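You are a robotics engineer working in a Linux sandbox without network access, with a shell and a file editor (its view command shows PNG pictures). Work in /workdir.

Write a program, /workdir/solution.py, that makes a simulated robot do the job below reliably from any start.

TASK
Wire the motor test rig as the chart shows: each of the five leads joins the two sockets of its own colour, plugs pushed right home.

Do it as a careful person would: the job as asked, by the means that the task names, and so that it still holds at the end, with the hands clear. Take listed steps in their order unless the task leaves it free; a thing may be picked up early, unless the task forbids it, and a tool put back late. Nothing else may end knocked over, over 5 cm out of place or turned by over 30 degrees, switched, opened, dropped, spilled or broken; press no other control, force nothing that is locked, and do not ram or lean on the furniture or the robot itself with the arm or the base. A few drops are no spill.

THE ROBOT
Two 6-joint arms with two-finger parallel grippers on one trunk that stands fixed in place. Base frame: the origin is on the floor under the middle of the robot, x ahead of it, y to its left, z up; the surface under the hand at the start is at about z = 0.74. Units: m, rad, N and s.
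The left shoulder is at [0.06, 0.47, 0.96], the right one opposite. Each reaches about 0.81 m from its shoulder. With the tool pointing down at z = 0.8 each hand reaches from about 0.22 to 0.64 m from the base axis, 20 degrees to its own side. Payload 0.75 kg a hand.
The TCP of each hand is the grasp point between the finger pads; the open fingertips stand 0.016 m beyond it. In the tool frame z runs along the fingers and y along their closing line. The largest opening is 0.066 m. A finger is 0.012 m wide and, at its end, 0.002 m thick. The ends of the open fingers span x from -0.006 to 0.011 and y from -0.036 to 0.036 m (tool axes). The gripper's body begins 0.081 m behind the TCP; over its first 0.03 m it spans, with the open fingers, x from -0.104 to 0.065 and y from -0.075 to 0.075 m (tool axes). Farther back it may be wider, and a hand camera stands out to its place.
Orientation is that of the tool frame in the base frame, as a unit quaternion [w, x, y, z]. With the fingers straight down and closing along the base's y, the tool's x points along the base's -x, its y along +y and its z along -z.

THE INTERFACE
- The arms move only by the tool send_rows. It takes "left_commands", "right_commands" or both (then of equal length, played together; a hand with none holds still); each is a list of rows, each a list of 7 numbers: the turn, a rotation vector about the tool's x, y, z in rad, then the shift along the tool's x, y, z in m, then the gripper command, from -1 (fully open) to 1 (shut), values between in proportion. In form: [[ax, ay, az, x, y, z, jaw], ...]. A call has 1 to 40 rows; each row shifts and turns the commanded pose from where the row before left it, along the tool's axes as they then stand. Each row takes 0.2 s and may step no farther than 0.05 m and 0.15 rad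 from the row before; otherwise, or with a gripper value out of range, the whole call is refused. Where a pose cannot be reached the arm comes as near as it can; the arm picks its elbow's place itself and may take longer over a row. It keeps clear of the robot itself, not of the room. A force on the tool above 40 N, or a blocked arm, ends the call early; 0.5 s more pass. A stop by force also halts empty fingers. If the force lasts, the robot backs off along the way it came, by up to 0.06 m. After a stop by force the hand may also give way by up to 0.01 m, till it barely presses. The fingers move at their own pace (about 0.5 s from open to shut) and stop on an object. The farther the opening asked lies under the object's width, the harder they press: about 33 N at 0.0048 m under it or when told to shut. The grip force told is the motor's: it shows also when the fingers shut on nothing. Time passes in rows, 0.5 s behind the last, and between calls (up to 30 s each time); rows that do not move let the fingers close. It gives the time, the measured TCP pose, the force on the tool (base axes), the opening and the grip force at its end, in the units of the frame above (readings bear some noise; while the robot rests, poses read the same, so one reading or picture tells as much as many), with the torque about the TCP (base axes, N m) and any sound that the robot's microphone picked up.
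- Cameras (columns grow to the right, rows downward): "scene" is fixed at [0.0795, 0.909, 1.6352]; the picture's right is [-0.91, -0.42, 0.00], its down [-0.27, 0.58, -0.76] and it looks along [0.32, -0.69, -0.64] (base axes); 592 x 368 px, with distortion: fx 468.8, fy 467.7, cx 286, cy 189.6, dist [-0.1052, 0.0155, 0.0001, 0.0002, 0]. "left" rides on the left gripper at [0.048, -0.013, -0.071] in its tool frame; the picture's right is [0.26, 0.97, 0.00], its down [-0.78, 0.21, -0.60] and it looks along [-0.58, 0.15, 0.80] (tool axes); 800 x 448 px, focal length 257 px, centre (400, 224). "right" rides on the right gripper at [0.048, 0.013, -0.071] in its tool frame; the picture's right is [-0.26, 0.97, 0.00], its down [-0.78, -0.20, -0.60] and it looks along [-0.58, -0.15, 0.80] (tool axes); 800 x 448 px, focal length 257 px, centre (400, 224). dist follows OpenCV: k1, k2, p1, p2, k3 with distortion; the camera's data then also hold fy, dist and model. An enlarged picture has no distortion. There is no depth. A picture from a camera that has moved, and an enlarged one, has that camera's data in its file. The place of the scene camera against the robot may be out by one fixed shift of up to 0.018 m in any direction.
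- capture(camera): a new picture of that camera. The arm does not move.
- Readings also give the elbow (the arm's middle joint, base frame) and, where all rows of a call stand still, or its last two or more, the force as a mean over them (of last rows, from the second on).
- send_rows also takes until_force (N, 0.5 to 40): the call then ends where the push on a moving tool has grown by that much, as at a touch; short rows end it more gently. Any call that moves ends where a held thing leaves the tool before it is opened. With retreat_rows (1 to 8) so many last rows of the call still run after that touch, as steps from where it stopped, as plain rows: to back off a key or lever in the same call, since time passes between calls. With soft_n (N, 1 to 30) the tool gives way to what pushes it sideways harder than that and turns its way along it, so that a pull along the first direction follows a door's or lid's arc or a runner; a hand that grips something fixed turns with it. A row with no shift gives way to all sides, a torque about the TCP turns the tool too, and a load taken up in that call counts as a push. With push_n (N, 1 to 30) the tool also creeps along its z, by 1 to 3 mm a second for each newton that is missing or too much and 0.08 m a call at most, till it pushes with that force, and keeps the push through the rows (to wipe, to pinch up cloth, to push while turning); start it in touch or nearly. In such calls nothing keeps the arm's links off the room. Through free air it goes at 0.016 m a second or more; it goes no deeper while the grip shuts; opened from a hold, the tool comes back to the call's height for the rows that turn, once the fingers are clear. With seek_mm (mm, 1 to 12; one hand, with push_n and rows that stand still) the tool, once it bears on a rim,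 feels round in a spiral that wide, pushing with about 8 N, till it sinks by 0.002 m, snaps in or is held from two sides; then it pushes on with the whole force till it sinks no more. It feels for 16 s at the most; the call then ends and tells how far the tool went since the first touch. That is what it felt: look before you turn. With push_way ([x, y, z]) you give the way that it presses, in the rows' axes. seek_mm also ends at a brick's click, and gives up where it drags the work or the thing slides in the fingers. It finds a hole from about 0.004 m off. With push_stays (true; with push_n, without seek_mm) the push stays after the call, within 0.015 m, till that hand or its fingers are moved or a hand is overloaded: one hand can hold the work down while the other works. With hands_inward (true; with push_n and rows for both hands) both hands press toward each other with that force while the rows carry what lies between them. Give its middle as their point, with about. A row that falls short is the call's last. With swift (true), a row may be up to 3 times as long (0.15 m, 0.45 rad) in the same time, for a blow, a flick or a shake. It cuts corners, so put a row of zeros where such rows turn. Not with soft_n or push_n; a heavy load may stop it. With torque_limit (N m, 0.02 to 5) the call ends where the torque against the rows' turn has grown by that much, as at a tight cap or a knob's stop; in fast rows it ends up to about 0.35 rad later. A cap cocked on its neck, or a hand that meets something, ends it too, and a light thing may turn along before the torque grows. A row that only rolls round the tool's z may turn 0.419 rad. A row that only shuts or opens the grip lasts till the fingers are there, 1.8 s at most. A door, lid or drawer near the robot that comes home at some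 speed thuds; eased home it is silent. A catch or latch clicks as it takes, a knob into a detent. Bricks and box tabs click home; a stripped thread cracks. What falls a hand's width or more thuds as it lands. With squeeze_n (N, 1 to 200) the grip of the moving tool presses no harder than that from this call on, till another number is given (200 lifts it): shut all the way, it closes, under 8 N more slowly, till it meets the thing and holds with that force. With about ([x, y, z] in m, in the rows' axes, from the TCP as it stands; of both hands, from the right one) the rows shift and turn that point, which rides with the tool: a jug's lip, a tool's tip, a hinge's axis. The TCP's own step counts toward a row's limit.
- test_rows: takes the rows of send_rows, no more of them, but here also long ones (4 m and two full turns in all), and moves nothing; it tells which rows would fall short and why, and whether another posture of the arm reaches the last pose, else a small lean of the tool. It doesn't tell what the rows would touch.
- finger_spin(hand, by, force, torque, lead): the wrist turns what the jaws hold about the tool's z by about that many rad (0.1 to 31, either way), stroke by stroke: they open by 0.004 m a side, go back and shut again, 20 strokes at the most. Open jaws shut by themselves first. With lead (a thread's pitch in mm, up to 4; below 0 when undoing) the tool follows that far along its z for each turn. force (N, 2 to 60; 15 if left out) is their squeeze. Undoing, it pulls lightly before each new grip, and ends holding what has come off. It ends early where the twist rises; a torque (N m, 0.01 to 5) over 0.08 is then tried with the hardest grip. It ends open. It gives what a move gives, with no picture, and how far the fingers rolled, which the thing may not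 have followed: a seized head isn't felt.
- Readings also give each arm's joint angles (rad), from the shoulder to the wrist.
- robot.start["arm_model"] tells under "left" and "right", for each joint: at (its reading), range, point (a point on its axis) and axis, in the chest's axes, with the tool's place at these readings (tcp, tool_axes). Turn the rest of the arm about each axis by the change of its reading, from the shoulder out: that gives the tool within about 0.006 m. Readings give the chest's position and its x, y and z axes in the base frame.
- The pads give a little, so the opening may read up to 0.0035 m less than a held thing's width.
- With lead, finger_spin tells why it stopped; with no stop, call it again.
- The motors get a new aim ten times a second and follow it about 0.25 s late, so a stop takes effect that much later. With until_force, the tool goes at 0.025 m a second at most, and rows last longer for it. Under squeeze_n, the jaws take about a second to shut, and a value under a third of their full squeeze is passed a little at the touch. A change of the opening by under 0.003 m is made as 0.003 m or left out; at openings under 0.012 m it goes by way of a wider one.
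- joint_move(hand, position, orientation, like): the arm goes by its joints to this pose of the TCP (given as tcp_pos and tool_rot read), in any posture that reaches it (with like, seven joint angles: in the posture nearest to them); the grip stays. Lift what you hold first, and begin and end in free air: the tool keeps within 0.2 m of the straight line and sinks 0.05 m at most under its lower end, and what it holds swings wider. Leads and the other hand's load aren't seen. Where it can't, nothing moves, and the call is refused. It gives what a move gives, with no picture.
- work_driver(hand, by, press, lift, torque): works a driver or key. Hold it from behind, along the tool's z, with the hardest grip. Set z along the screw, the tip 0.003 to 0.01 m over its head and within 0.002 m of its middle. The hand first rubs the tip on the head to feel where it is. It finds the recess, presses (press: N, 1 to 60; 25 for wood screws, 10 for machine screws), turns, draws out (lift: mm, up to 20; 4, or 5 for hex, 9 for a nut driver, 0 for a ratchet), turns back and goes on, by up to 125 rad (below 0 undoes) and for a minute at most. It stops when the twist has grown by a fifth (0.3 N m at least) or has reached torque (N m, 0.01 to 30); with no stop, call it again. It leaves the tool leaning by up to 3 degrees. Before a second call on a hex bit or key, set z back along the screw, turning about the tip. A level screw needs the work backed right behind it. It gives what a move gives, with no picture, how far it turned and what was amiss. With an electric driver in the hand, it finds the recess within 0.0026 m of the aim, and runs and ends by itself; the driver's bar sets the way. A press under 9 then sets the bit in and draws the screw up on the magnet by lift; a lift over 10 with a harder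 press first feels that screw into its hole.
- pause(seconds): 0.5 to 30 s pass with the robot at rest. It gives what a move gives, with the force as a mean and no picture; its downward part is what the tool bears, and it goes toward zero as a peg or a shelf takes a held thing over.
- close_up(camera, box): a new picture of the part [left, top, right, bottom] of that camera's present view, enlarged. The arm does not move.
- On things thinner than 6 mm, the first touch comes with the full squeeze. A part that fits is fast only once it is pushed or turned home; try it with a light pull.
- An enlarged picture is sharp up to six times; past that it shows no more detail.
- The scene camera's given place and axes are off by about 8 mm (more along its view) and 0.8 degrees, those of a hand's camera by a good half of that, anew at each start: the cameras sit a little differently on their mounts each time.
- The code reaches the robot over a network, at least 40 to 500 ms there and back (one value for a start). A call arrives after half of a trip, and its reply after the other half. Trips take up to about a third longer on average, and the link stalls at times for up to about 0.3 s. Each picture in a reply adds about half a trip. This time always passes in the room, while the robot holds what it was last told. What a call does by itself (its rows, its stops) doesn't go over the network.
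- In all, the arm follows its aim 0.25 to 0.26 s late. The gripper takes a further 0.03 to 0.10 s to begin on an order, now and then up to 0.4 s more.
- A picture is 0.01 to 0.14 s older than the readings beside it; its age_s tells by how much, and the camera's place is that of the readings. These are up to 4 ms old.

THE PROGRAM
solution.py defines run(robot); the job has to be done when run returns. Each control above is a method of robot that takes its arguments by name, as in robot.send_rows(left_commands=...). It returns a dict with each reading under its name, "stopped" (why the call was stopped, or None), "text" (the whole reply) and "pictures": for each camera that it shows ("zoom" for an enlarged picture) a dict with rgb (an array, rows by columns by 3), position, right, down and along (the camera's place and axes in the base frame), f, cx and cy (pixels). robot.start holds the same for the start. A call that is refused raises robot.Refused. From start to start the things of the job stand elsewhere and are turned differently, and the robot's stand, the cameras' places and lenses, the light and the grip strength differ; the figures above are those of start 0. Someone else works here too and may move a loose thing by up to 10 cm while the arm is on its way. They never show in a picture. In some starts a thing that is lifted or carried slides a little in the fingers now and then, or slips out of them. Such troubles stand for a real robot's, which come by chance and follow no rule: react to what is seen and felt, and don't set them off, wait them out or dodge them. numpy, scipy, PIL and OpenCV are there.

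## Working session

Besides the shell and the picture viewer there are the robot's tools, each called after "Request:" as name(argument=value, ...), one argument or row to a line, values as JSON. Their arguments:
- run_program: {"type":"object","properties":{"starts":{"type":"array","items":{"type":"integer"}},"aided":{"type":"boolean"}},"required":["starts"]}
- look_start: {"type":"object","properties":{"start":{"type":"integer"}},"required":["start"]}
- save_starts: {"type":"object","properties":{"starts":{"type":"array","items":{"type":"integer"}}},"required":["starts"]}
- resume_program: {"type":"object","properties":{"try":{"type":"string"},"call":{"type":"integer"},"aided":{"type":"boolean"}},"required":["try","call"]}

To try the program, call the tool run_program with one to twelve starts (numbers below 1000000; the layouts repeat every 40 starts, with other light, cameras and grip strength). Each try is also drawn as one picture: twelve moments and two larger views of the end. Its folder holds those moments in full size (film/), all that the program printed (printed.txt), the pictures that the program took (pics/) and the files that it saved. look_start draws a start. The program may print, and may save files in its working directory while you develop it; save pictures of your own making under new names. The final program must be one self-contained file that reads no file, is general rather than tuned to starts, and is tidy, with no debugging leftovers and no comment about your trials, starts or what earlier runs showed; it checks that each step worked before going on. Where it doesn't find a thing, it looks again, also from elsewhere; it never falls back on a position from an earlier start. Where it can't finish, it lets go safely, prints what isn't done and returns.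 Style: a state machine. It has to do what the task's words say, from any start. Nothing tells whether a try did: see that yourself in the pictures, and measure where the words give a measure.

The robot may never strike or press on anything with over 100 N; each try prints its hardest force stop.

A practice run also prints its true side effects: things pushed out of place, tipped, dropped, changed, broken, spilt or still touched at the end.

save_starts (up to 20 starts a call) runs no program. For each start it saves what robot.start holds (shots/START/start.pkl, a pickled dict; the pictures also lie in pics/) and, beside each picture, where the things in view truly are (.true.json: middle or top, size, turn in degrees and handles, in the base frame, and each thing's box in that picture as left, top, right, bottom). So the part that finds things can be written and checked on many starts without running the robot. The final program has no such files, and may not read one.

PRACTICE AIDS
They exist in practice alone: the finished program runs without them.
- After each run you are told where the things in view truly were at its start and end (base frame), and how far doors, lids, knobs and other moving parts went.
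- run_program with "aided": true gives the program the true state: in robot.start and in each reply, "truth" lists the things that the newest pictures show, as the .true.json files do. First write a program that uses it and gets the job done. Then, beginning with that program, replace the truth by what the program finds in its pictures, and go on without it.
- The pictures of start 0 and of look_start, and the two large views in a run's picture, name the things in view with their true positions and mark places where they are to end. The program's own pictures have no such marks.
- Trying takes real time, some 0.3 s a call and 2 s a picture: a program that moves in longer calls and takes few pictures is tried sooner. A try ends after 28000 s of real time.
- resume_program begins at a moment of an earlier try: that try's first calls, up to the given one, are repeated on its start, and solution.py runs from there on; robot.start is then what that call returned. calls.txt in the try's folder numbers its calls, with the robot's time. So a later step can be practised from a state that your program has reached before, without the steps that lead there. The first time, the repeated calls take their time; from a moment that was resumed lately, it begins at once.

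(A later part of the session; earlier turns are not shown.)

Request:
run_program(
  starts=[57,59,63,64,65,68,82,93,146,147,90,91],
  aided=true,
)

```text
start 57: the program ran to its end; ended at 984 s after 554 calls; force stops 0; side effects: none; picture: runs/023_start57/film.png
truly, at the start (base frame, m): blue lead middle [0.332, -0.1, 0.742]; blue plug middle [0.338, 0.069, 0.745], turned -1.0 degrees; blue plug middle [0.326, -0.269, 0.745], turned -11.0 degrees; red lead middle [0.369, -0.063, 0.742]; red plug middle [0.377, 0.106, 0.745], turned 172.0 degrees; red plug middle [0.362, -0.231, 0.745], turned -1.0 degrees; green lead middle [0.394, -0.191, 0.742]; green plug middle [0.396, -0.022, 0.745], turned 179.0 degrees; green plug middle [0.394, -0.36, 0.745], turned 1.0 degrees; black lead middle [0.428, -0.066, 0.742]; black plug middle [0.434, 0.103, 0.745], turned 177.0 degrees; black plug middle [0.423, -0.235, 0.745], turned -1.0 degrees; yellow lead middle [0.489, -0.22, 0.742]; yellow plug middle [0.527, -0.055, 0.745], turned 165.0 degrees; yellow plug middle [0.452, -0.385, 0.745], turned -12.0 degrees
truly, at the end (base frame, m): blue lead middle [0.477, -0.213, 0.775]; blue plug middle [0.534, -0.085, 0.778], turned 90.0 degrees; blue plug middle [0.534, -0.336, 0.778], turned 90.0 degrees; red lead middle [0.451, 0.04, 0.768]; red plug middle [0.534, 0.121, 0.778], turned -91.0 degrees; red plug middle [0.534, -0.044, 0.778], turned -91.0 degrees; green lead middle [0.447, -0.231, 0.763]; green plug middle [0.534, -0.167, 0.778], turned -65.0 degrees; green plug middle [0.534, -0.295, 0.778], turned 93.0 degrees; black lead middle [0.444, 0.038, 0.761]; black plug middle [0.534, 0.08, 0.778], turned -90.0 degrees; black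 plug middle [0.534, -0.003, 0.778], turned -89.0 degrees; yellow lead middle [0.448, -0.192, 0.76]; yellow plug middle [0.534, -0.126, 0.778], turned 90.0 degrees; yellow plug middle [0.534, -0.254, 0.778], turned 131.0 degrees; clutch nut middle [0.36, -0.67, 0.746], turned -90.0 degrees
seated 10 picks 15 troubles 0 real 1020 cpu 42

start 59: the program ran to its end; ended at 1115 s after 547 calls; force stops 0; side effects: none; picture: runs/023_start59/film.png
truly, at the start (base frame, m): blue lead middle [0.254, 0.046, 0.742]; blue plug middle [0.236, 0.214, 0.745], turned 7.0 degrees; blue plug middle [0.272, -0.122, 0.745], turned 6.0 degrees; red lead middle [0.324, 0.046, 0.742]; red plug middle [0.317, 0.215, 0.745], turned 177.0 degrees; red plug middle [0.331, -0.123, 0.745], turned 4.0 degrees; green lead middle [0.46, -0.143, 0.742]; green plug middle [0.481, 0.024, 0.745], turned 173.0 degrees; green plug middle [0.44, -0.311, 0.745], turned -6.0 degrees; black lead middle [0.414, 0.048, 0.742]; black plug middle [0.426, 0.214, 0.745], turned -170.0 degrees; black plug middle [0.389, -0.117, 0.745], turned -14.0 degrees; yellow lead middle [0.41, 0.043, 0.744]; yellow plug middle [0.363, 0.206, 0.745], turned 24.0 degrees; yellow plug middle [0.455, -0.121, 0.745], turned -173.0 degrees; wiring chart middle [0.693, -0.009, 0.873], turned -90.0 degrees
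truly, at the end (base frame, m): blue lead middle [0.426, -0.114, 0.776]; blue plug middle [0.484, 0.015, 0.778], turned 92.0 degrees; blue plug middle [0.484, -0.236, 0.778], turned 115.0 degrees; red lead middle [0.404, 0.141, 0.763]; red plug middle [0.484, 0.221, 0.778], turned -88.0 degrees; red plug middle [0.484, 0.056, 0.778], turned -90.0 degrees; green lead middle [0.396, -0.136, 0.773]; green plug middle [0.484, -0.067, 0.778], turned -90.0 degrees; green plug middle [0.484, -0.195, 0.778], turned -90.0 degrees; black lead middle [0.397, 0.153, 0.759]; black plug middle [0.484, 0.18, 0.778], turned -90.0 degrees; black plug middle [0.484, 0.097, 0.778], turned -90.0 degrees; yellow lead middle [0.401, -0.102, 0.761]; yellow plug middle [0.484, -0.026, 0.778], turned 90.0 degrees; yellow plug middle [0.484, -0.154, 0.778], turned 97.0 degrees; clutch nut middle [0.31, -0.57, 0.746], turned -90.0 degrees
seated 10 picks 14 troubles 0 real 1142 cpu 47

start 63: the program ran to its end; ended at 961 s after 566 calls; force stops 0; side effects: none; picture: runs/023_start63/film.png
truly, at the start (base frame, m): blue lead middle [0.273, -0.097, 0.742]; blue plug middle [0.268, 0.072, 0.745], turned 2.0 degrees; blue plug middle [0.279, -0.266, 0.745], turned 2.0 degrees; red lead middle [0.45, 0.105, 0.742]; red plug middle [0.446, 0.274, 0.745], turned 175.0 degrees; red plug middle [0.453, -0.064, 0.745], turned 3.0 degrees; green lead middle [0.325, 0.051, 0.742]; green plug middle [0.299, 0.218, 0.745], turned -171.0 degrees; green plug middle [0.352, -0.115, 0.745], turned 10.0 degrees; black lead middle [0.398, 0.044, 0.742]; black plug middle [0.395, 0.213, 0.745], turned -180.0 degrees; black plug middle [0.403, -0.125, 0.745], turned 2.0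 degrees; yellow lead middle [0.444, -0.109, 0.742]; yellow plug middle [0.436, 0.06, 0.745], turned 165.0 degrees; yellow plug middle [0.461, -0.278, 0.745], turned 19.0 degrees; wiring chart middle [0.696, 0.008, 0.873], turned -90.0 degrees
truly, at the end (base frame, m): blue lead middle [0.43, -0.113, 0.773]; blue plug middle [0.484, 0.015, 0.778], turned 91.0 degrees; blue plug middle [0.484, -0.236, 0.778], turned -76.0 degrees; red lead middle [0.402, 0.135, 0.758]; red plug middle [0.484, 0.22, 0.778], turned 175.0 degrees; red plug middle [0.484, 0.056, 0.778], turned 93.0 degrees; green lead middle [0.397, -0.13, 0.76]; green plug middle [0.484, -0.067, 0.778], turned 90.0 degrees; green plug middle [0.484, -0.195, 0.778], turned 90.0 degrees; black lead middle [0.395, 0.135, 0.76]; black plug middle [0.484, 0.18, 0.778], turned 55.0 degrees; black plug middle [0.484, 0.097, 0.778], turned -118.0 degrees; yellow lead middle [0.425, -0.12, 0.775]; yellow plug middle [0.484, -0.026, 0.778], turned 90.0 degrees; yellow plug middle [0.484, -0.154, 0.778], turned -99.0 degrees; clutch nut middle [0.31, -0.57, 0.746], turned -90.0 degrees
seated 10 picks 16 troubles 0 real 1022 cpu 46

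start 64: the program ran to its end; ended at 900 s after 557 calls; force stops 0; side effects: none; picture: runs/023_start64/film.png
truly, at the start (base frame, m): blue lead middle [0.355, -0.103, 0.742]; blue plug middle [0.305, 0.059, 0.745], turned 18.0 degrees; blue plug middle [0.404, -0.265, 0.745], turned 16.0 degrees; red lead middle [0.384, 0.128, 0.742]; red plug middle [0.397, 0.296, 0.745], turned -158.0 degrees; red plug middle [0.373, -0.039, 0.745], turned -11.0 degrees; green lead middle [0.395, -0.01, 0.742]; green plug middle [0.391, 0.158, 0.745], turned -176.0 degrees; green plug middle [0.384, -0.178, 0.745], turned 0.0 degrees; black lead middle [0.516, 0.19, 0.742]; black plug middle [0.51, 0.358, 0.745], turned -179.0 degrees; black plug middle [0.524, 0.021, 0.745], turned 3.0 degrees; yellow lead middle [0.482, 0.062, 0.742]; yellow plug middle [0.474, 0.23, 0.745], turned -179.0 degrees; yellow plug middle [0.492, -0.107, 0.745], turned 58.0 degrees; wiring chart middle [0.744, 0.038, 0.873], turned -89.0 degrees
truly, at the end (base frame, m): blue lead middle [0.477, -0.063, 0.775]; blue plug middle [0.534, 0.065, 0.778], turned -92.0 degrees; blue plug middle [0.534, -0.186, 0.778], turned -126.0 degrees; red lead middle [0.45, 0.188, 0.765]; red plug middle [0.534, 0.271, 0.778], turned -176.0 degrees; red plug middle [0.534, 0.106, 0.778], turned 99.0 degrees; green lead middle [0.447, -0.079, 0.762]; green plug middle [0.534, -0.017, 0.778], turned 91.0 degrees; green plug middle [0.534, -0.145, 0.778], turned -90.0 degrees; black lead middle [0.446, 0.184, 0.759]; black plug middle [0.534, 0.23, 0.778], turned 88.0 degrees; black plug middle [0.534, 0.147, 0.778], turned -81.0 degrees; yellow lead middle [0.448, -0.043, 0.759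]; yellow plug middle [0.534, 0.024, 0.778], turned -90.0 degrees; yellow plug middle [0.534, -0.104, 0.778], turned -90.0 degrees; clutch nut middle [0.36, -0.52, 0.746], turned -90.0 degrees
seated 10 picks 16 troubles 0 real 940 cpu 49

start 65: the program ran to its end; ended at 954 s after 549 calls; force stops 0; side effects: none; picture: runs/023_start65/film.png
truly, at the start (base frame, m): blue lead middle [0.285, 0.012, 0.742]; blue plug middle [0.283, 0.181, 0.745], turned 1.0 degrees; blue plug middle [0.286, -0.157, 0.745], turned 0.0 degrees; red lead middle [0.304, 0.132, 0.742]; red plug middle [0.289, 0.301, 0.745], turned 179.0 degrees; red plug middle [0.32, -0.036, 0.745], turned 7.0 degrees; green lead middle [0.378, -0.061, 0.742]; green plug middle [0.361, 0.107, 0.745], turned -174.0 degrees; green plug middle [0.396, -0.229, 0.745], turned 7.0 degrees; black lead middle [0.41, 0.11, 0.742]; black plug middle [0.436, 0.277, 0.745], turned 170.0 degrees; black plug middle [0.394, -0.058, 0.745], turned 0.0 degrees; yellow lead middle [0.457, -0.047, 0.742]; yellow plug middle [0.466, 0.122, 0.745], turned 176.0 degrees; yellow plug middle [0.45, -0.216, 0.745], turned -2.0 degrees; wiring chart middle [0.695, 0.054, 0.873], turned -89.0 degrees
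truly, at the end (base frame, m): blue lead middle [0.426, -0.063, 0.774]; blue plug middle [0.484, 0.065, 0.778], turned -91.0 degrees; blue plug middle [0.484, -0.186, 0.778], turned -63.0 degrees; red lead middle [0.401, 0.188, 0.763]; red plug middle [0.484, 0.271, 0.778], turned -100.0 degrees; red plug middle [0.484, 0.106, 0.778], turned 88.0 degrees; green lead middle [0.398, -0.081, 0.758]; green plug middle [0.484, -0.017, 0.778], turned -90.0 degrees; green plug middle [0.484, -0.145, 0.778], turned -102.0 degrees; black lead middle [0.396, 0.184, 0.759]; black plug middle [0.484, 0.23, 0.778], turned 78.0 degrees; black plug middle [0.484, 0.147, 0.778], turned -83.0 degrees; yellow lead middle [0.41, -0.024, 0.765]; yellow plug middle [0.484, 0.024, 0.778], turned -90.0 degrees; yellow plug middle [0.484, -0.104, 0.778], turned 91.0 degrees; clutch nut middle [0.31, -0.52, 0.746], turned -90.0 degrees
seated 10 picks 13 troubles 0 real 1042 cpu 41

start 68: the program ran to its end; ended at 976 s after 529 calls; force stops 1, the hardest at 40 N; side effects: none; picture: runs/023_start68/film.png
truly, at the start (base frame, m): blue lead middle [0.348, -0.118, 0.742]; blue plug middle [0.34, 0.051, 0.745], turned 4.0 degrees; blue plug middle [0.357, -0.286, 0.745], turned 3.0 degrees; red lead middle [0.5, 0.083, 0.743]; red plug middle [0.524, 0.249, 0.745], turned 49.0 degrees; green lead middle [0.525, 0.008, 0.742]; green plug middle [0.521, 0.177, 0.746], turned 100.0 degrees; green plug middle [0.531, -0.161, 0.745], turned 32.0 degrees; black lead middle [0.412, 0.071, 0.742]; black plug middle [0.401, 0.24, 0.745], turned -177.0 degrees; black plug middle [0.425, -0.097, 0.745], turned 5.0 degrees; yellow lead middle [0.479, -0.026,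 0.742]; yellow plug middle [0.476, 0.143, 0.745], turned 180.0 degrees; yellow plug middle [0.482, -0.195, 0.745], turned 2.0 degrees; scrap tray middle [0.5, -0.475, 0.751], turned -90.0 degrees; wiring chart middle [0.745, -0.01, 0.873], turned -90.0 degrees
truly, at the end (base frame, m): blue lead middle [0.476, -0.113, 0.775]; blue plug middle [0.534, 0.014, 0.778], turned 92.0 degrees; blue plug middle [0.534, -0.236, 0.778], turned -66.0 degrees; red lead middle [0.452, 0.146, 0.763]; red plug middle [0.534, 0.221, 0.778], turned -90.0 degrees; red plug middle [0.534, 0.056, 0.778], turned -91.0 degrees; green lead middle [0.45, -0.13, 0.757]; green plug middle [0.534, -0.067, 0.778], turned -90.0 degrees; green plug middle [0.534, -0.195, 0.778], turned -90.0 degrees; black lead middle [0.445, 0.132, 0.759]; black plug middle [0.534, 0.18, 0.778], turned 37.0 degrees; black plug middle [0.534, 0.097, 0.778], turned 90.0 degrees; yellow lead middle [0.45, -0.096, 0.76]; yellow plug middle [0.534, -0.026, 0.778], turned 91.0 degrees; yellow plug middle [0.534, -0.154, 0.778], turned 98.0 degrees; clutch nut middle [0.36, -0.57, 0.746], turned -90.0 degrees
push: stopped in row 2 (right hand): the force on the tool passed its limit at 40 N (the readings are from after the stop); the commanded pose is now the measured one
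seated 10 picks 13 troubles 0 real 1067 cpu 47

start 82: the program ran to its end; ended at 1077 s after 554 calls; force stops 0; side effects: none; picture: runs/023_start82/film.png
truly, at the start (base frame, m): blue lead middle [0.334, 0.013, 0.742]; blue plug middle [0.339, 0.182, 0.745], turned -1.0 degrees; blue plug middle [0.329, -0.156, 0.745], turned 75.0 degrees; red lead middle [0.372, -0.042, 0.742]; red plug middle [0.378, 0.127, 0.745], turned 172.0 degrees; red plug middle [0.366, -0.211, 0.745], turned 0.0 degrees; green lead middle [0.406, -0.046, 0.742]; green plug middle [0.407, 0.122, 0.745], turned 180.0 degrees; green plug middle [0.405, -0.215, 0.745], turned 1.0 degrees; black lead middle [0.476, 0.125, 0.742]; black plug middle [0.517, 0.288, 0.745], turned 165.0 degrees; black plug middle [0.436, -0.04, 0.745], turned -13.0 degrees; yellow lead middle [0.491, -0.068, 0.742]; yellow plug middle [0.509, 0.1, 0.745], turned 172.0 degrees; yellow plug middle [0.474, -0.236, 0.745], turned -5.0 degrees
truly, at the end (base frame, m): blue lead middle [0.477, -0.113, 0.772]; blue plug middle [0.534, 0.015, 0.778], turned 91.0 degrees; blue plug middle [0.534, -0.236, 0.778], turned 89.0 degrees; red lead middle [0.45, 0.139, 0.765]; red plug middle [0.534, 0.221, 0.778], turned 97.0 degrees; red plug middle [0.534, 0.056, 0.778], turned 87.0 degrees; green lead middle [0.448, -0.129, 0.759]; green plug middle [0.534, -0.067, 0.778], turned 90.0 degrees; green plug middle [0.534, -0.195, 0.778], turned -97.0 degrees; black lead middle [0.448, 0.148, 0.759]; black plug middle [0.534, 0.18, 0.778], turned 87.0 degrees; black plug middle [0.534, 0.097, 0.778], turned 90.0 degrees; yellow lead middle [0.501, -0.109, 0.793]; yellow plug middle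 [0.534, -0.026, 0.778], turned 90.0 degrees; yellow plug middle [0.534, -0.154, 0.778], turned -100.0 degrees; clutch nut middle [0.36, -0.57, 0.746], turned -90.0 degrees
seated 10 picks 15 troubles 0 real 1113 cpu 50

start 93: the program ran to its end; ended at 1041 s after 544 calls; force stops 0; side effects: none; picture: runs/023_start93/film.png
truly, at the start (base frame, m): blue lead middle [0.252, 0.033, 0.742]; blue plug middle [0.227, 0.2, 0.745], turned 9.0 degrees; blue plug middle [0.276, -0.134, 0.745], turned 8.0 degrees; red lead middle [0.325, -0.021, 0.742]; red plug middle [0.326, 0.147, 0.745], turned -96.0 degrees; red plug middle [0.312, -0.187, 0.745], turned -8.0 degrees; green lead middle [0.319, -0.008, 0.744]; green plug middle [0.272, 0.155, 0.745], turned 169.0 degrees; green plug middle [0.365, -0.171, 0.745], turned -26.0 degrees; black lead middle [0.458, 0.05, 0.742]; black plug middle [0.454, 0.219, 0.745], turned -179.0 degrees; black plug middle [0.463, -0.119, 0.745], turned 2.0 degrees; yellow lead middle [0.422, -0.048, 0.742]; yellow plug middle [0.418, 0.121, 0.745], turned 180.0 degrees; yellow plug middle [0.427, -0.217, 0.745], turned 3.0 degrees; wiring chart middle [0.695, -0.01, 0.873], turned -90.0 degrees
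truly, at the end (base frame, m): blue lead middle [0.426, -0.113, 0.776]; blue plug middle [0.484, 0.015, 0.778], turned 93.0 degrees; blue plug middle [0.484, -0.236, 0.778], turned -132.0 degrees; red lead middle [0.4, 0.138, 0.767]; red plug middle [0.484, 0.221, 0.778], turned 2.0 degrees; red plug middle [0.484, 0.056, 0.778], turned 93.0 degrees; green lead middle [0.398, -0.131, 0.761]; green plug middle [0.484, -0.067, 0.778], turned 88.0 degrees; green plug middle [0.484, -0.195, 0.778], turned -105.0 degrees; black lead middle [0.395, 0.133, 0.76]; black plug middle [0.484, 0.18, 0.778], turned 88.0 degrees; black plug middle [0.484, 0.097, 0.778], turned 93.0 degrees; yellow lead middle [0.397, -0.091, 0.762]; yellow plug middle [0.484, -0.026, 0.778], turned 89.0 degrees; yellow plug middle [0.484, -0.154, 0.778], turned 90.0 degrees; clutch nut middle [0.31, -0.57, 0.746], turned -90.0 degrees
seated 10 picks 12 troubles 0 real 1047 cpu 42

start 146: the program ran to its end; ended at 1115 s after 589 calls; force stops 0; side effects: none; picture: runs/023_start146/film.png
truly, at the start (base frame, m): blue lead middle [0.261, 0.04, 0.742]; blue plug middle [0.279, 0.208, 0.745], turned -5.0 degrees; blue plug middle [0.243, -0.128, 0.745], turned -6.0 degrees; red lead middle [0.386, 0.072, 0.744]; red plug middle [0.348, 0.236, 0.745], turned 178.0 degrees; red plug middle [0.423, -0.091, 0.745], turned 10.0 degrees; green lead middle [0.32, -0.166, 0.742]; green plug middle [0.29, 0.0, 0.745], turned -170.0 degrees; green plug middle [0.351, -0.332, 0.745], turned 11.0 degrees; black lead middle [0.375, 0.092, 0.742]; black plug middle [0.402, 0.258, 0.745], turned 177.0 degrees; black plug middle [0.348, -0.075, 0.745], turned -13.0 degrees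; yellow lead middle [0.438, -0.155, 0.742]; yellow plug middle [0.441, 0.013, 0.745], turned 11.0 degrees; yellow plug middle [0.441, -0.325, 0.745], turned 168.0 degrees; wiring chart middle [0.647, -0.068, 0.873], turned -90.0 degrees
truly, at the end (base frame, m): blue lead middle [0.376, -0.163, 0.775]; blue plug middle [0.434, -0.035, 0.778], turned 93.0 degrees; blue plug middle [0.434, -0.286, 0.778], turned 91.0 degrees; red lead middle [0.35, 0.088, 0.765]; red plug middle [0.434, 0.171, 0.778], turned 46.0 degrees; red plug middle [0.434, 0.006, 0.778], turned 92.0 degrees; green lead middle [0.347, -0.181, 0.763]; green plug middle [0.434, -0.117, 0.778], turned -115.0 degrees; green plug middle [0.434, -0.245, 0.778], turned 90.0 degrees; black lead middle [0.344, 0.089, 0.76]; black plug middle [0.434, 0.13, 0.778], turned -90.0 degrees; black plug middle [0.434, 0.047, 0.778], turned -90.0 degrees; yellow lead middle [0.347, -0.144, 0.757]; yellow plug middle [0.434, -0.076, 0.778], turned -90.0 degrees; yellow plug middle [0.434, -0.204, 0.778], turned -92.0 degrees; scrap tray middle [0.4, -0.525, 0.751], turned -90.0 degrees
seated 10 picks 13 troubles 0 real 1153 cpu 50

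start 147: the program ran to its end; ended at 1307 s after 720 calls; force stops 0; side effects: none; picture: runs/023_start147/film.png
truly, at the start (base frame, m): blue lead middle [0.209, -0.076, 0.742]; blue plug middle [0.219, 0.092, 0.745], turned -3.0 degrees; red lead middle [0.251, 0.056, 0.742]; red plug middle [0.224, 0.223, 0.745], turned -177.0 degrees; red plug middle [0.278, -0.111, 0.745], turned 11.0 degrees; green lead middle [0.391, -0.156, 0.742]; green plug middle [0.417, 0.011, 0.745], turned 173.0 degrees; green plug middle [0.366, -0.323, 0.745], turned -6.0 degrees; black lead middle [0.375, 0.022, 0.743]; black plug middle [0.344, 0.188, 0.745], turned -170.0 degrees; black plug middle [0.407, -0.144, 0.746], turned -79.0 degrees; yellow lead middle [0.335, -0.078, 0.743]; yellow plug middle [0.387, 0.083, 0.746], turned -101.0 degrees; yellow plug middle [0.283, -0.239, 0.745], turned -16.0 degrees; wiring chart middle [0.645, -0.086, 0.873], turned -90.0 degrees
truly, at the end (base frame, m): blue lead middle [0.377, -0.163, 0.774]; blue plug middle [0.434, -0.035, 0.778], turned -90.0 degrees; blue plug middle [0.434, -0.286, 0.778], turned -90.0 degrees; red lead middle [0.35, 0.088, 0.769]; red plug middle [0.434, 0.171, 0.778], turned -90.0 degrees; red plug middle [0.434, 0.006, 0.778], turned -90.0 degrees; green lead middle [0.376, -0.153, 0.757]; green plug middle [0.434, -0.117, 0.778], turned 91.0 degrees; green plug middle [0.434, -0.245, 0.778], turned -90.0 degrees; black lead middle [0.35, 0.095, 0.763]; black plug middle [0.434, 0.13, 0.778], turned 90.0 degrees; black plug middle [0.434, 0.047, 0.778], turned 90.0 degrees; yellow lead middle [0.35, -0.151, 0.757]; yellow plug middle [0.434, -0.076, 0.778], turned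 -84.0 degrees; yellow plug middle [0.434, -0.204, 0.778], turned 162.0 degrees; scrap tray middle [0.4, -0.525, 0.751], turned -90.0 degrees
seated 10 picks 17 troubles 0 real 1398 cpu 59

start 90: the program ran to its end; ended at 1120 s after 602 calls; force stops 0; side effects: none; picture: runs/023_start90/film.png
truly, at the start (base frame, m): blue lead middle [0.268, -0.114, 0.742]; blue plug middle [0.291, 0.053, 0.745], turned -7.0 degrees; blue plug middle [0.245, -0.282, 0.745], turned -8.0 degrees; red lead middle [0.453, -0.007, 0.742]; red plug middle [0.459, 0.162, 0.745], turned 96.0 degrees; red plug middle [0.445, -0.176, 0.745], turned 25.0 degrees; green lead middle [0.363, -0.115, 0.742]; green plug middle [0.36, 0.054, 0.745], turned -179.0 degrees; green plug middle [0.368, -0.284, 0.745], turned 3.0 degrees; black lead middle [0.391, 0.004, 0.742]; black plug middle [0.404, 0.173, 0.745], turned 175.0 degrees; black plug middle [0.378, -0.164, 0.745], turned -3.0 degrees; yellow lead middle [0.428, -0.106, 0.742]; yellow plug middle [0.439, 0.063, 0.745], turned 173.0 degrees; yellow plug middle [0.419, -0.275, 0.745], turned 0.0 degrees; scrap tray middle [0.45, -0.525, 0.751], turned -90.0 degrees
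truly, at the end (base frame, m): blue lead middle [0.426, -0.162, 0.775]; blue plug middle [0.484, -0.035, 0.778], turned 91.0 degrees; blue plug middle [0.484, -0.286, 0.778], turned 88.0 degrees; red lead middle [0.425, 0.109, 0.772]; red plug middle [0.484, 0.006, 0.778], turned -91.0 degrees; red plug middle [0.484, 0.171, 0.778], turned -91.0 degrees; green lead middle [0.397, -0.179, 0.76]; green plug middle [0.484, -0.117, 0.778], turned -82.0 degrees; green plug middle [0.484, -0.245, 0.778], turned 91.0 degrees; black lead middle [0.395, 0.081, 0.757]; black plug middle [0.484, 0.13, 0.778], turned -90.0 degrees; black plug middle [0.484, 0.047, 0.778], turned -90.0 degrees; yellow lead middle [0.397, -0.133, 0.758]; yellow plug middle [0.484, -0.076, 0.778], turned 87.0 degrees; yellow plug middle [0.484, -0.204, 0.778], turned -90.0 degrees; clutch nut middle [0.31, -0.62, 0.746], turned -90.0 degrees
lift: stopped in row 5 (right hand): the held thing left the tool; the commanded pose is now the measured one
seated 10 picks 15 troubles 1 real 1203 cpu 51

start 91: the program ran to its end; ended at 1295 s after 633 calls; force stops 0; side effects: none; picture: runs/023_start91/film.png
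truly, at the start (base frame, m): blue lead middle [0.248, -0.048, 0.742]; blue plug middle [0.256, 0.121, 0.745], turned -2.0 degrees; blue plug middle [0.241, -0.217, 0.745], turned 44.0 degrees; red lead middle [0.318, -0.109, 0.742]; red plug middle [0.315, 0.06, 0.745], turned 175.0 degrees; red plug middle [0.32, -0.278, 0.745], turned 3.0 degrees; green lead middle [0.467, -0.015, 0.742]; green plug middle [0.459, 0.154, 0.745], turned -177.0 degrees; green plug middle [0.476, -0.184, 0.745], turned 11.0 degrees; black lead middle [0.399, -0.071, 0.742]; black plug middle [0.396, 0.097, 0.745], turned -180.0 degrees; black plug middle [0.403, -0.24, 0.745], turned 2.0 degrees; yellow lead middle [0.463, -0.091, 0.743]; yellow plug middle [0.472, 0.079, 0.745], turned -8.0 degrees; yellow plug middle [0.475, -0.259, 0.745], turned 149.0 degrees; wiring chart middle [0.696, -0.098, 0.873], turned -89.0 degrees
truly, at the end (base frame, m): blue lead middle [0.426, -0.163, 0.778]; blue plug middle [0.484, -0.035, 0.778], turned 90.0 degrees; blue plug middle [0.484, -0.286, 0.778], turned 118.0 degrees; red lead middle [0.4, 0.089, 0.767]; red plug middle [0.484, 0.171, 0.778], turned -91.0 degrees; red plug middle [0.484, 0.006, 0.778], turned -89.0 degrees; green lead middle [0.396, -0.181, 0.764]; green plug middle [0.484, -0.117, 0.778], turned 90.0 degrees; green plug middle [0.484, -0.245, 0.778], turned 90.0 degrees; black lead middle [0.395, 0.093, 0.76]; black plug middle [0.484, 0.13, 0.778], turned -136.0 degrees; black plug middle [0.484, 0.047, 0.778], turned -90.0 degrees; yellow lead middle [0.399, -0.143, 0.759]; yellow plug middle [0.484, -0.076, 0.778], turned 90.0 degrees; yellow plug middle [0.484, -0.204, 0.778], turned -79.0 degrees; clutch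 nut middle [0.31, -0.62, 0.746], turned -90.0 degrees
seated 10 picks 14 troubles 0 real 1282 cpu 57
```

```bash
cd /workdir && python3 tmp/final.py && wc -l tmp/final_solution.py && sed -n 1,420p tmp/final_solution.py
```

```text
1933 lines; longest 137
unused top {'run'}
unused methods {'__init__'}
unread attrs set()
1932 tmp/final_solution.py
"""Wire the motor test rig: put both plugs of each lead into the sockets of its colour."""
import collections
import copy
import itertools

import cv2
import numpy as np
from scipy import ndimage
from scipy.spatial.transform import Rotation

HANDS = ("left", "right")
OTHER = {"left": "right", "right": "left"}
X, Y, Z = np.eye(3)
DEG = np.pi / 180
TABLE = 0.74


class Trouble(Exception):
    """A step didn't go as planned."""


# ---------------------------------------------------------------- geometry

def unit(v):
    v = np.asarray(v, float)
    return v / np.linalg.norm(v, axis=-1, keepdims=True)


def rot(vector):
    return cv2.Rodrigues(np.asarray(vector, float))[0]


def turn_of(R):
    return Rotation.from_matrix(R).as_rotvec()


def frame(R=np.eye(3), p=(0, 0, 0)):
    T = np.eye(4)
    T[:3, :3], T[:3, 3] = R, p
    return T


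def inverse(T):
    return frame(T[:3, :3].T, -T[:3, :3].T @ T[:3, 3])


def apply(T, points):
    return np.asarray(points, float) @ T[:3, :3].T + T[:3, 3]


def nudge(x):
    """The frame with rotation vector x[:3] and shift x[3:6]."""
    return frame(rot(x[:3]), x[3:6])


def shifted(T, shift):
    return frame(T[:3, :3], T[:3, 3] + shift)


def raised(T, height):
    return shifted(T, max(0.0, height - T[2, 3]) * Z)


def gap(A, B):
    """Distance and angle between two frames."""
    return np.linalg.norm(A[:3, 3] - B[:3, 3]), np.linalg.norm(turn_of(A[:3, :3].T @ B[:3, :3]))


def difference(A, B):
    """The turn and the shift from one frame to another, in the first one's axes."""
    D = inverse(A) @ B
    return np.r_[turn_of(D[:3, :3]), D[:3, 3]]


def blend(A, B, s):
    R = A[:3, :3] @ rot(s * turn_of(A[:3, :3].T @ B[:3, :3]))
    return frame(R, (1 - s) * A[:3, 3] + s * B[:3, 3])


def tool_axes(heading, tilt, roll=0.0):
    """Tool axes for a level plug that points along `heading`: the fingers lean forward
    by `tilt` and the hand is rolled about the plug by `roll`."""
    return rot(Z * heading) @ rot(X * roll) @ rot(-Y * tilt) @ np.diag([-1.0, 1.0, -1.0])


class Kinematics:
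    """Six joints with a spherical wrist, taken from the robot's own arm model."""

    def __init__(self, model, chest):
        real = [0, 1, 3, 4, 5, 6]
        points = np.array(model["point"])[real]
        axes = np.array(model["axis"])[real]
        tcp = np.array(model["tcp"])
        for j, angle in enumerate(np.array(model["at"])[real]):
            R = rot(-angle * unit(axes[j]))
            points[j + 1:] = (points[j + 1:] - points[j]) @ R.T + points[j]
            axes[j + 1:] = axes[j + 1:] @ R.T
            tcp = R @ (tcp - points[j]) + points[j]
        self.limits = np.array(model["range"])[real]
        self.signs = np.sign(axes.sum(axis=1))
        self.upper = (points[2] - points[1]) * [1, 0, 1]
        self.fore = points[4, 2] - points[2, 2]
        self.zeros, self.tool, self.base = np.zeros(6), frame(p=(tcp[2] - points[4, 2]) * Z), frame(p=points[1] + chest)

    def altered(self, errors):
        """The same arm with its joints' zeros, its tool and its base off by six errors each."""
        other = copy.copy(self)
        other.zeros, other.tool, other.base = errors[:6], self.tool @ nudge(errors[6:12]), self.base @ nudge(errors[12:])
        return other

    def chain(self, q):
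        """The frames after each joint, and the tool's."""
        links = [(0 * Z, Z), (0 * Z, Y), (self.upper, Y), (0 * Z, Z), (self.fore * Z, Y), (0 * Z, Z)]
        T, frames = self.base, []
        for (shift, axis), angle in zip(links, (q + self.zeros) * self.signs):
            T = T @ frame(rot(axis * angle), shift)
            frames.append(T)
        return frames + [T @ self.tool]

    def forward(self, q):
        return self.chain(q)[-1]

    def solve(self, T, nearest=False):
        """Joint angles with the elbow up and the wrist bent downward; out of reach None, or the nearest."""
        T = inverse(self.base) @ T @ inverse(self.tool)
        w = T[:3, 3]
        upper, reach = np.linalg.norm(self.upper), np.linalg.norm(w)
        bend = (reach ** 2 - upper ** 2 - self.fore ** 2) / (2 * upper * self.fore)
        if abs(bend) >= 0.98 and not nearest:
            return None
        bend, offset = np.arccos(np.clip(bend, -1, 0.98)), np.arctan2(self.upper[0], self.upper[2])
        waist = np.arctan2(w[1], w[0])
        lift = (np.arctan2(np.hypot(w[0], w[1]), w[2]) - offset
                - np.arctan2(self.fore * np.sin(bend), upper + self.fore * np.cos(bend)))
        M = (rot(Z * waist) @ rot(Y * (lift + bend + offset))).T @ T[:3, :3]
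        wrist = [np.arctan2(M[1, 2], M[0, 2]), np.arccos(np.clip(M[2, 2], -1, 1)), np.arctan2(M[2, 1], -M[2, 0])]
        return np.array([waist, lift, bend + offset] + wrist) * self.signs - self.zeros

    def axes(self, frames):
        return np.array([F[:3, k] * sign for F, k, sign in zip(frames, (2, 1, 1, 2, 1, 2), self.signs)])

    def levers(self, q, point):
        """How a point on the hand moves with each joint."""
        frames = self.chain(q)
        return np.cross(self.axes(frames), [point - F[:3, 3] for F in frames[:6]])

    def way(self, start, end, step):
        """Poses from one to another, without the first: the TCP goes straight while the wrist turns evenly."""
        a, b = self.solve(start, True), self.solve(end, True)
        n = int(np.ceil(max(gap(start, end)[0] / step, np.linalg.norm(b - a) / 0.14, 1)))
        poses = []
        for s in np.arange(1, n) / n:
            q, point = a + s * (b - a), start[:3, 3] + s * (end[:3, 3] - start[:3, 3])
            for _ in range(4):
                tcp = self.forward(q)[:3, 3]
                J = self.levers(q, tcp)[:3]
                q[:3] += np.linalg.solve(J @ J.T + 4e-4 * np.eye(3), J @ (point - tcp))
            poses.append(self.forward(q))
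        return poses + [end]


# ---------------------------------------------------------------- pictures

class View:
    """One picture and its camera. `T` is the camera's frame (right, down, along)."""

    def __init__(self, picture):
        self.rgb = np.asarray(picture["rgb"], np.float32) / 255
        self.height, self.width = self.rgb.shape[:2]
        axes = np.array([picture["right"], picture["down"], picture["along"]], float).T
        self.read = frame(Rotation.from_matrix(axes).as_matrix(), picture["position"])
        self.T = self.read
        self.f = np.array([picture["f"], picture.get("fy", picture["f"])], float)
        self.centre = np.array([picture["cx"], picture["cy"]], float) - 0.5
        self.dist = picture.get("dist")
        self.free = np.ones((self.height, self.width), np.float32)
        self.channels, self.likenesses = {}, {}

    def pixels(self, local):
        """Pixels of points given in the camera's frame."""
        xy = local[..., :2] / np.maximum(local[..., 2:], 1e-3)
        if self.dist is not None:
            r2 = np.minimum((xy ** 2).sum(-1, keepdims=True), 2.0)
            xy = xy * (1 + self.dist[0] * r2 + self.dist[1] * r2 ** 2)
        return xy * self.f + self.centre

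    def project(self, points, T=None):
        return self.pixels(apply(inverse(self.T if T is None else T), points))

    def rays(self, uv):
        seen = (np.asarray(uv, float) - self.centre) / self.f
        xy = seen
        for _ in range(8 if self.dist is not None else 0):
            r2 = (xy ** 2).sum(-1, keepdims=True)
            xy = seen / (1 + self.dist[0] * r2 + self.dist[1] * r2 ** 2)
        return np.concatenate([xy, np.ones_like(xy[..., :1])], -1) @ self.T[:3, :3].T

    def cast(self, uv, height):
        d = self.rays(uv)
        return self.T[:3, 3] + d * (height - self.T[2, 3]) / d[..., 2:]

    def scale(self, point):
        """Pixels per metre at a point."""
        return self.f[0] / max(apply(inverse(self.T), point)[2], 1e-3)

    def without(self, solids, margin):
        """This picture with what lies behind these convex solids, widened by `margin` metres, as not seen."""
        view = copy.copy(self)
        view.free = self.free.copy()
        for solid in solids:
            local = apply(inverse(self.T), solid)
            ahead, behind = local[local[:, 2] > 0.004], local[local[:, 2] <= 0.004]
            if not len(ahead):
                continue
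            cuts = [a + (b - a) * (a[2] - 0.004) / (a[2] - b[2]) for a in ahead for b in behind]
            wide = (np.vstack([ahead] + cuts)[:, None] + margin * np.array([X, -X, Y, -Y])).reshape(-1, 3)
            hull = cv2.convexHull(np.clip(self.pixels(wide), -2e4, 2e4).round().astype(np.int32))
            cv2.fillConvexPoly(view.free, hull, 0.0)
        return view

    def shows(self, points):
        return (sample(self.free, self.project(points)) > 0.5) & (apply(inverse(self.T), points)[:, 2] > 0.02)

    def channel(self, name):
        if name not in self.channels:
            self.channels[name] = cv2.GaussianBlur(colour_channel(self.rgb, name), (0, 0), 0.7)
        return self.channels[name]

    def likeness(self, colour):
        """1 where the picture has a lead's colour, -1 where it hasn't, near 0 where something hides it."""
        if not self.likenesses:
            seen = self.rgb[::4, ::4][self.free[::4, ::4] > 0] if self.free[::4, ::4].any() else self.rgb[0]
            white = np.median(seen[seen.min(1) >= np.percentile(seen.min(1), 70)], axis=0)
            r, g, b = cv2.split(cv2.GaussianBlur(self.rgb, (0, 0), 0.6) / np.maximum(white, 0.05))
            top = np.maximum(np.maximum(r, g), b) + 0.1
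            levels = {"red": (r - np.maximum(g, b)) / top / 0.24, "green": (g - np.maximum(r, b)) / top / 0.15,
                      "blue": (b - np.maximum(r, g)) / top / 0.2, "yellow": (np.minimum(r, g) - b) / top / 0.28}
            levels["black"] = np.minimum((1 - top) / 0.45, 2.2 - np.max(list(levels.values()), axis=0))
            levels["gold"] = levels["yellow"] * 2.5
            likenesses = {name: np.clip(2.5 * (level - 1), -1, 1) for name, level in levels.items()}
            leads = np.max([likenesses[name] for name in COLOURS], axis=0)
            covered = cv2.dilate((leads > 0).astype(np.uint8), np.ones((3, 3))) > 0
            for name, likeness in likenesses.items():
                self.likenesses[name] = np.where(covered, np.maximum(likeness, -0.3), likeness)
        return self.likenesses[colour] * self.free


def colour_channel(rgb, name):
    """A picture that is bright where the named colour is."""
    r, g, b = np.moveaxis(rgb, -1, 0)
    return np.ascontiguousarray({
        "white": lambda: np.minimum(np.minimum(r, g), b),
        "black": lambda: -np.maximum(np.maximum(r, g), b),
        "red": lambda: r - np.maximum(g, b),
        "green": lambda: g - (r + b) / 2,
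        "blue": lambda: b - (r + g) / 2,
        "yellow": lambda: (r + g) / 2 - b,
    }[name]())


def sample(image, uv, outside=0.0):
    uv = np.asarray(uv, np.float32)
    flat = uv.reshape(-1, uv.shape[-2], 2) if uv.ndim > 2 else uv[None]
    out = cv2.remap(image, np.ascontiguousarray(flat), None, cv2.INTER_LINEAR,
                    borderMode=cv2.BORDER_CONSTANT, borderValue=[outside] * 4)
    return out.reshape(uv.shape[:-1] + image.shape[2:])


def find_edges(image, free, uv, normals, reach, least):
    """Look along each normal for the place where the picture falls most steeply.
    Gives the offsets, which of them were found, and which could be looked for at all."""
    reach = int(np.ceil(max(reach, 2)))
    steps = np.arange(-reach - 2, reach + 3, dtype=np.float32)
    path = uv[:, None] + normals[:, None] * steps[None, :, None]
    profile, usable = sample(image, path), sample(free, path) > 0.99
    fall = (profile[:, :-2] - profile[:, 2:]) * (usable[:, :-2] & usable[:, 2:])
    peak = (fall[:, 1:-1] >= fall[:, :-2]) & (fall[:, 1:-1] > fall[:, 2:]) & usable[:, :-4] & usable[:, 4:]
    nearness = np.exp(-0.7 * (steps[2:-2] / reach) ** 2)
    merit = fall[:, 1:-1] * peak * nearness
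    k, n = merit.argmax(1) + 1, np.arange(len(uv))
    a, b, c = fall[n, k - 1], fall[n, k], fall[n, k + 1]
    offsets = steps[k + 1] + np.clip(0.5 * (a - c) / np.minimum(a - 2 * b + c, -1e-6), -0.5, 0.5)
    visible = usable[:, reach:reach + 5].all(1)
    return offsets, visible & (merit.max(1) > 0) & (b > least), visible


def refine(residuals, x, spread, prior=None, rounds=4):
    """Robust Gauss-Newton. `residuals` are in units of their noise; the parameters are
    held to `prior` within `spread`. Gives the parameters and their covariance."""
    x, spread = np.array(x, float), np.asarray(spread, float)
    prior = np.zeros_like(x) if prior is None else prior
    for _ in range(rounds):
        r = residuals(x)
        J = np.stack([(residuals(x + 1e-5 * e) - r) / 1e-5 for e in np.eye(len(x))], 1)
        w = 1 / (1 + (r / 2) ** 2)
        H = J.T @ (J * w[:, None]) + np.diag(spread ** -2.0)
        x = x - np.linalg.solve(H, J.T @ (w * r) + (x - prior) / spread ** 2)
    return x, np.linalg.inv(H)


def normals_of(uv, ahead):
    """Unit normals to the left of the way from `uv` to `ahead`."""
    d = ahead - uv
    return np.stack([d[:, 1], -d[:, 0]], 1) / np.maximum(np.linalg.norm(d, axis=1, keepdims=True), 1e-9)


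# ---------------------------------------------------------------- the hand

# The finger on the tool's +y side, from its inner face, as two convex solids.
FINGER = [np.array([[0.009, 0, 0.015], [-0.001, 0, 0.015], [0.009, 0.002, 0.015], [-0.001, 0.002, 0.015],
                    [0.022, 0.027, -0.045], [0.022, 0.0075, -0.045],
                    [-0.029, 0.0076, -0.066], [-0.029, 0.027, -0.066]]),
          np.array([[x, y, z] for y in (0.0078, 0.027) for x, z in
                    ((0.022, -0.043), (0.029, -0.049), (0.031, -0.056), (0.022, -0.072), (-0.02, -0.072))])]
FINGER_EDGES = [((0.0148, 0.0135, -0.0128), (0.0092, 0.0023, 0.0142)),
                ((0.0083, -0.0002, 0.0147), (0.0001, -0.0002, 0.0147)),
                ((-0.001, -0.0001, 0.0138), (-0.0147, 0.0036, -0.0252))]
PAD = np.array([0.004, 0.0, 0.015])
WIDEST = 0.066


def box(x, y, z):
    return np.array(list(itertools.product(x, y, z)), float)


PALM = [box((-0.045, 0.065), (-0.075, 0.075), (-0.081, -0.135)), box((-0.104, -0.04), (-0.025, 0.025), (-0.081, -0.15)),
        box((0.035, 0.068), (-0.028, 0.028), (-0.06, -0.09)), box((-0.04, 0.04), (-0.04, 0.04), (-0.135, -0.24))]


def finger_solids(width):
    return [(solid + Y * width / 2) * [1, side, 1] for solid in FINGER for side in (1, -1)]


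def skeleton(solids, spacing):
    """Points along the edges and diagonals of some solids."""
    return np.vstack([np.linspace(a, b, int(np.linalg.norm(b - a) / spacing) + 2)
                      for solid in solids for a, b in itertools.combinations(solid, 2)])


def find_mount(view, mount, width):
    """Where the camera really sits on the hand, from the outline of the open fingers.
    Gives the share of the outline that fits, and the camera's frame in the tool's."""
    t = np.linspace(0, 1, 20)[:, None]
    points = np.vstack([np.add(a, np.subtract(b, a) * t) for a, b in FINGER_EDGES]) + Y * width / 2
    ways = np.repeat([1e-3 * np.subtract(b, a) for a, b in FINGER_EDGES], len(t), axis=0)
    mirror = np.array([1, -1, 1])
    points, ways = np.vstack([points, points * mirror]), np.vstack([ways, -ways * mirror])

    def outline(T):
        uv = view.project(points, T)
        return uv, -normals_of(uv, view.project(points + ways, T))

    def fit(x):
        for reach in (7, 5, 3, 2):
            uv, normal = outline(nudge(x) @ mount)
            offsets, found, _ = find_edges(view.channel("black"), view.free, uv, normal, reach, 0.04)
            target = uv + normal * offsets[:, None]
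            x, _ = refine(lambda x: ((view.project(points, nudge(x) @ mount) - target) * normal).sum(1)[found] * 6 / reach,
                          x, [0.005] * 3 + [0.02] * 3)
        return (found / (1 + offsets ** 2)).mean(), nudge(x) @ mount

    light = cv2.GaussianBlur(np.minimum(view.rgb.max(2), 0.5), (0, 0), 2.0)
    shifts = box(*[np.arange(-0.018, 0.0181, 0.001)] * 3)
    uv, normal = view.pixels(apply(inverse(mount), points[None, ::3] - shifts[:, None])), outline(mount)[1][::3]
    contrast = np.vstack([sample(light, part + 4 * normal, 0.2) - sample(light, part - 4 * normal, 0.2)
                          for part in np.array_split(uv, 2)])
    merits, fits = np.sqrt(np.clip(contrast, 0, 1)).mean(1), []
    for _ in range(6):
        shift = shifts[merits.argmax()]
        fits.append(fit(np.r_[0, 0, 0, shift]))
        merits[np.linalg.norm(shifts - shift, axis=1) < 0.004] = 0
    return max(fits, key=lambda found: found[0])


# ---------------------------------------------------------------- the rig

# The rig's frame has its origin in the middle socket, x into the panels, y to the left and z up.
SOCKETS = [("red", "+", 0.205), ("black", "-", 0.164), ("black", "-", 0.082), ("red", "+", 0.041),
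           ("blue", "A", 0.0), ("yellow", "B", -0.041), ("green", "C", -0.082),
           ("yellow", "B", -0.169), ("green", "C", -0.210), ("blue", "A", -0.251)]
COLOURS = ("black", "red", "yellow", "green", "blue")
SUPPLY = ("black", "red")
SOCKET_POINTS = np.array([[0, y, 0] for _, _, y in SOCKETS])
SOCKET_PITCH = 0.041
SOCKET_RADIUS = 0.0096
SOCKET_HEIGHT = 0.038
BENCH_DEPTH = 0.29
PANELS = [(0.1331, 0.2355), (-0.1114, 0.1114), (-0.2812, -0.1382)]
PANEL_TOP, PANEL_FOOT = 0.0283, -0.0275
RIG_SOLIDS = [box((-0.003, 0.10), (-0.305, 0.26), (-0.038, -0.027)), box((0, 0.095), (-0.283, 0.237), (-0.03, 0.03)),
              box((0.02, 0.075), (-0.06, 0.06), (0.03, 0.05)), box((0.02, 0.075), (-0.255, -0.175), (0.03, 0.07))]
# Outlines of the labels over the sockets, as (y, z) in mm.
LABELS = {
    "-": [(4.0, 23.7), (4.0, 20.5), (-3.4, 20.5), (-3.4, 23.7)],
    "+": [(1.2, 23.8), (1.2, 20.5), (4.4, 20.5), (4.4, 18.7), (1.2, 18.7), (1.2, 15.5), (-0.7, 15.5), (-0.7, 18.7),
          (-3.9, 18.7), (-3.9, 20.5), (-0.7, 20.5), (-0.7, 23.8)],
    "A": [(1.5, 23.6), (4.7, 14.5), (3.0, 14.5), (2.2, 16.8), (-1.4, 16.8), (-2.2, 14.5), (-4.0, 14.5), (-0.7, 23.6)],
    "B": [(4.1, 23.6), (4.1, 14.4), (-1.2, 14.4), (-3.1, 15.2), (-4.0, 16.9), (-3.4, 18.6), (-2.2, 19.3),
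          (-3.4, 20.8), (-3.2, 22.5), (-1.0, 23.6)],
    "C": [(1.3, 23.8), (3.4, 22.6), (4.5, 20.1), (4.3, 17.0), (2.6, 14.9), (0.2, 14.2), (-2.4, 14.8), (-4.0, 16.8),
          (-2.6, 17.4), (-1.2, 15.9), (1.3, 16.0), (2.6, 17.7), (2.6, 20.4), (1.2, 22.3), (-1.1, 22.3), (-2.6, 21.0),
          (-3.9, 21.4), (-3.0, 23.0), (-1.3, 23.7)],
}


def rig_edges():
    """Points on the printed edges and the borders of the panels, with normals from white to dark."""
    points, normals = [], []

    def line(a, b, step):
        a, b = np.r_[0, a], np.r_[0, b]
        n = max(1, round(np.linalg.norm(b - a) / step))
        points.extend(a + (b - a) * (k + 0.5) / n for k in range(n))
        normals.extend([np.cross(unit(b - a), X)] * n)

    for _, label, y in SOCKETS:
        for a in np.linspace(0, 2 * np.pi, 32, endpoint=False):
            outward = np.array([0, np.cos(a), np.sin(a)])
            points.append(Y * y + SOCKET_RADIUS * outward)
            normals.append(-outward)
```

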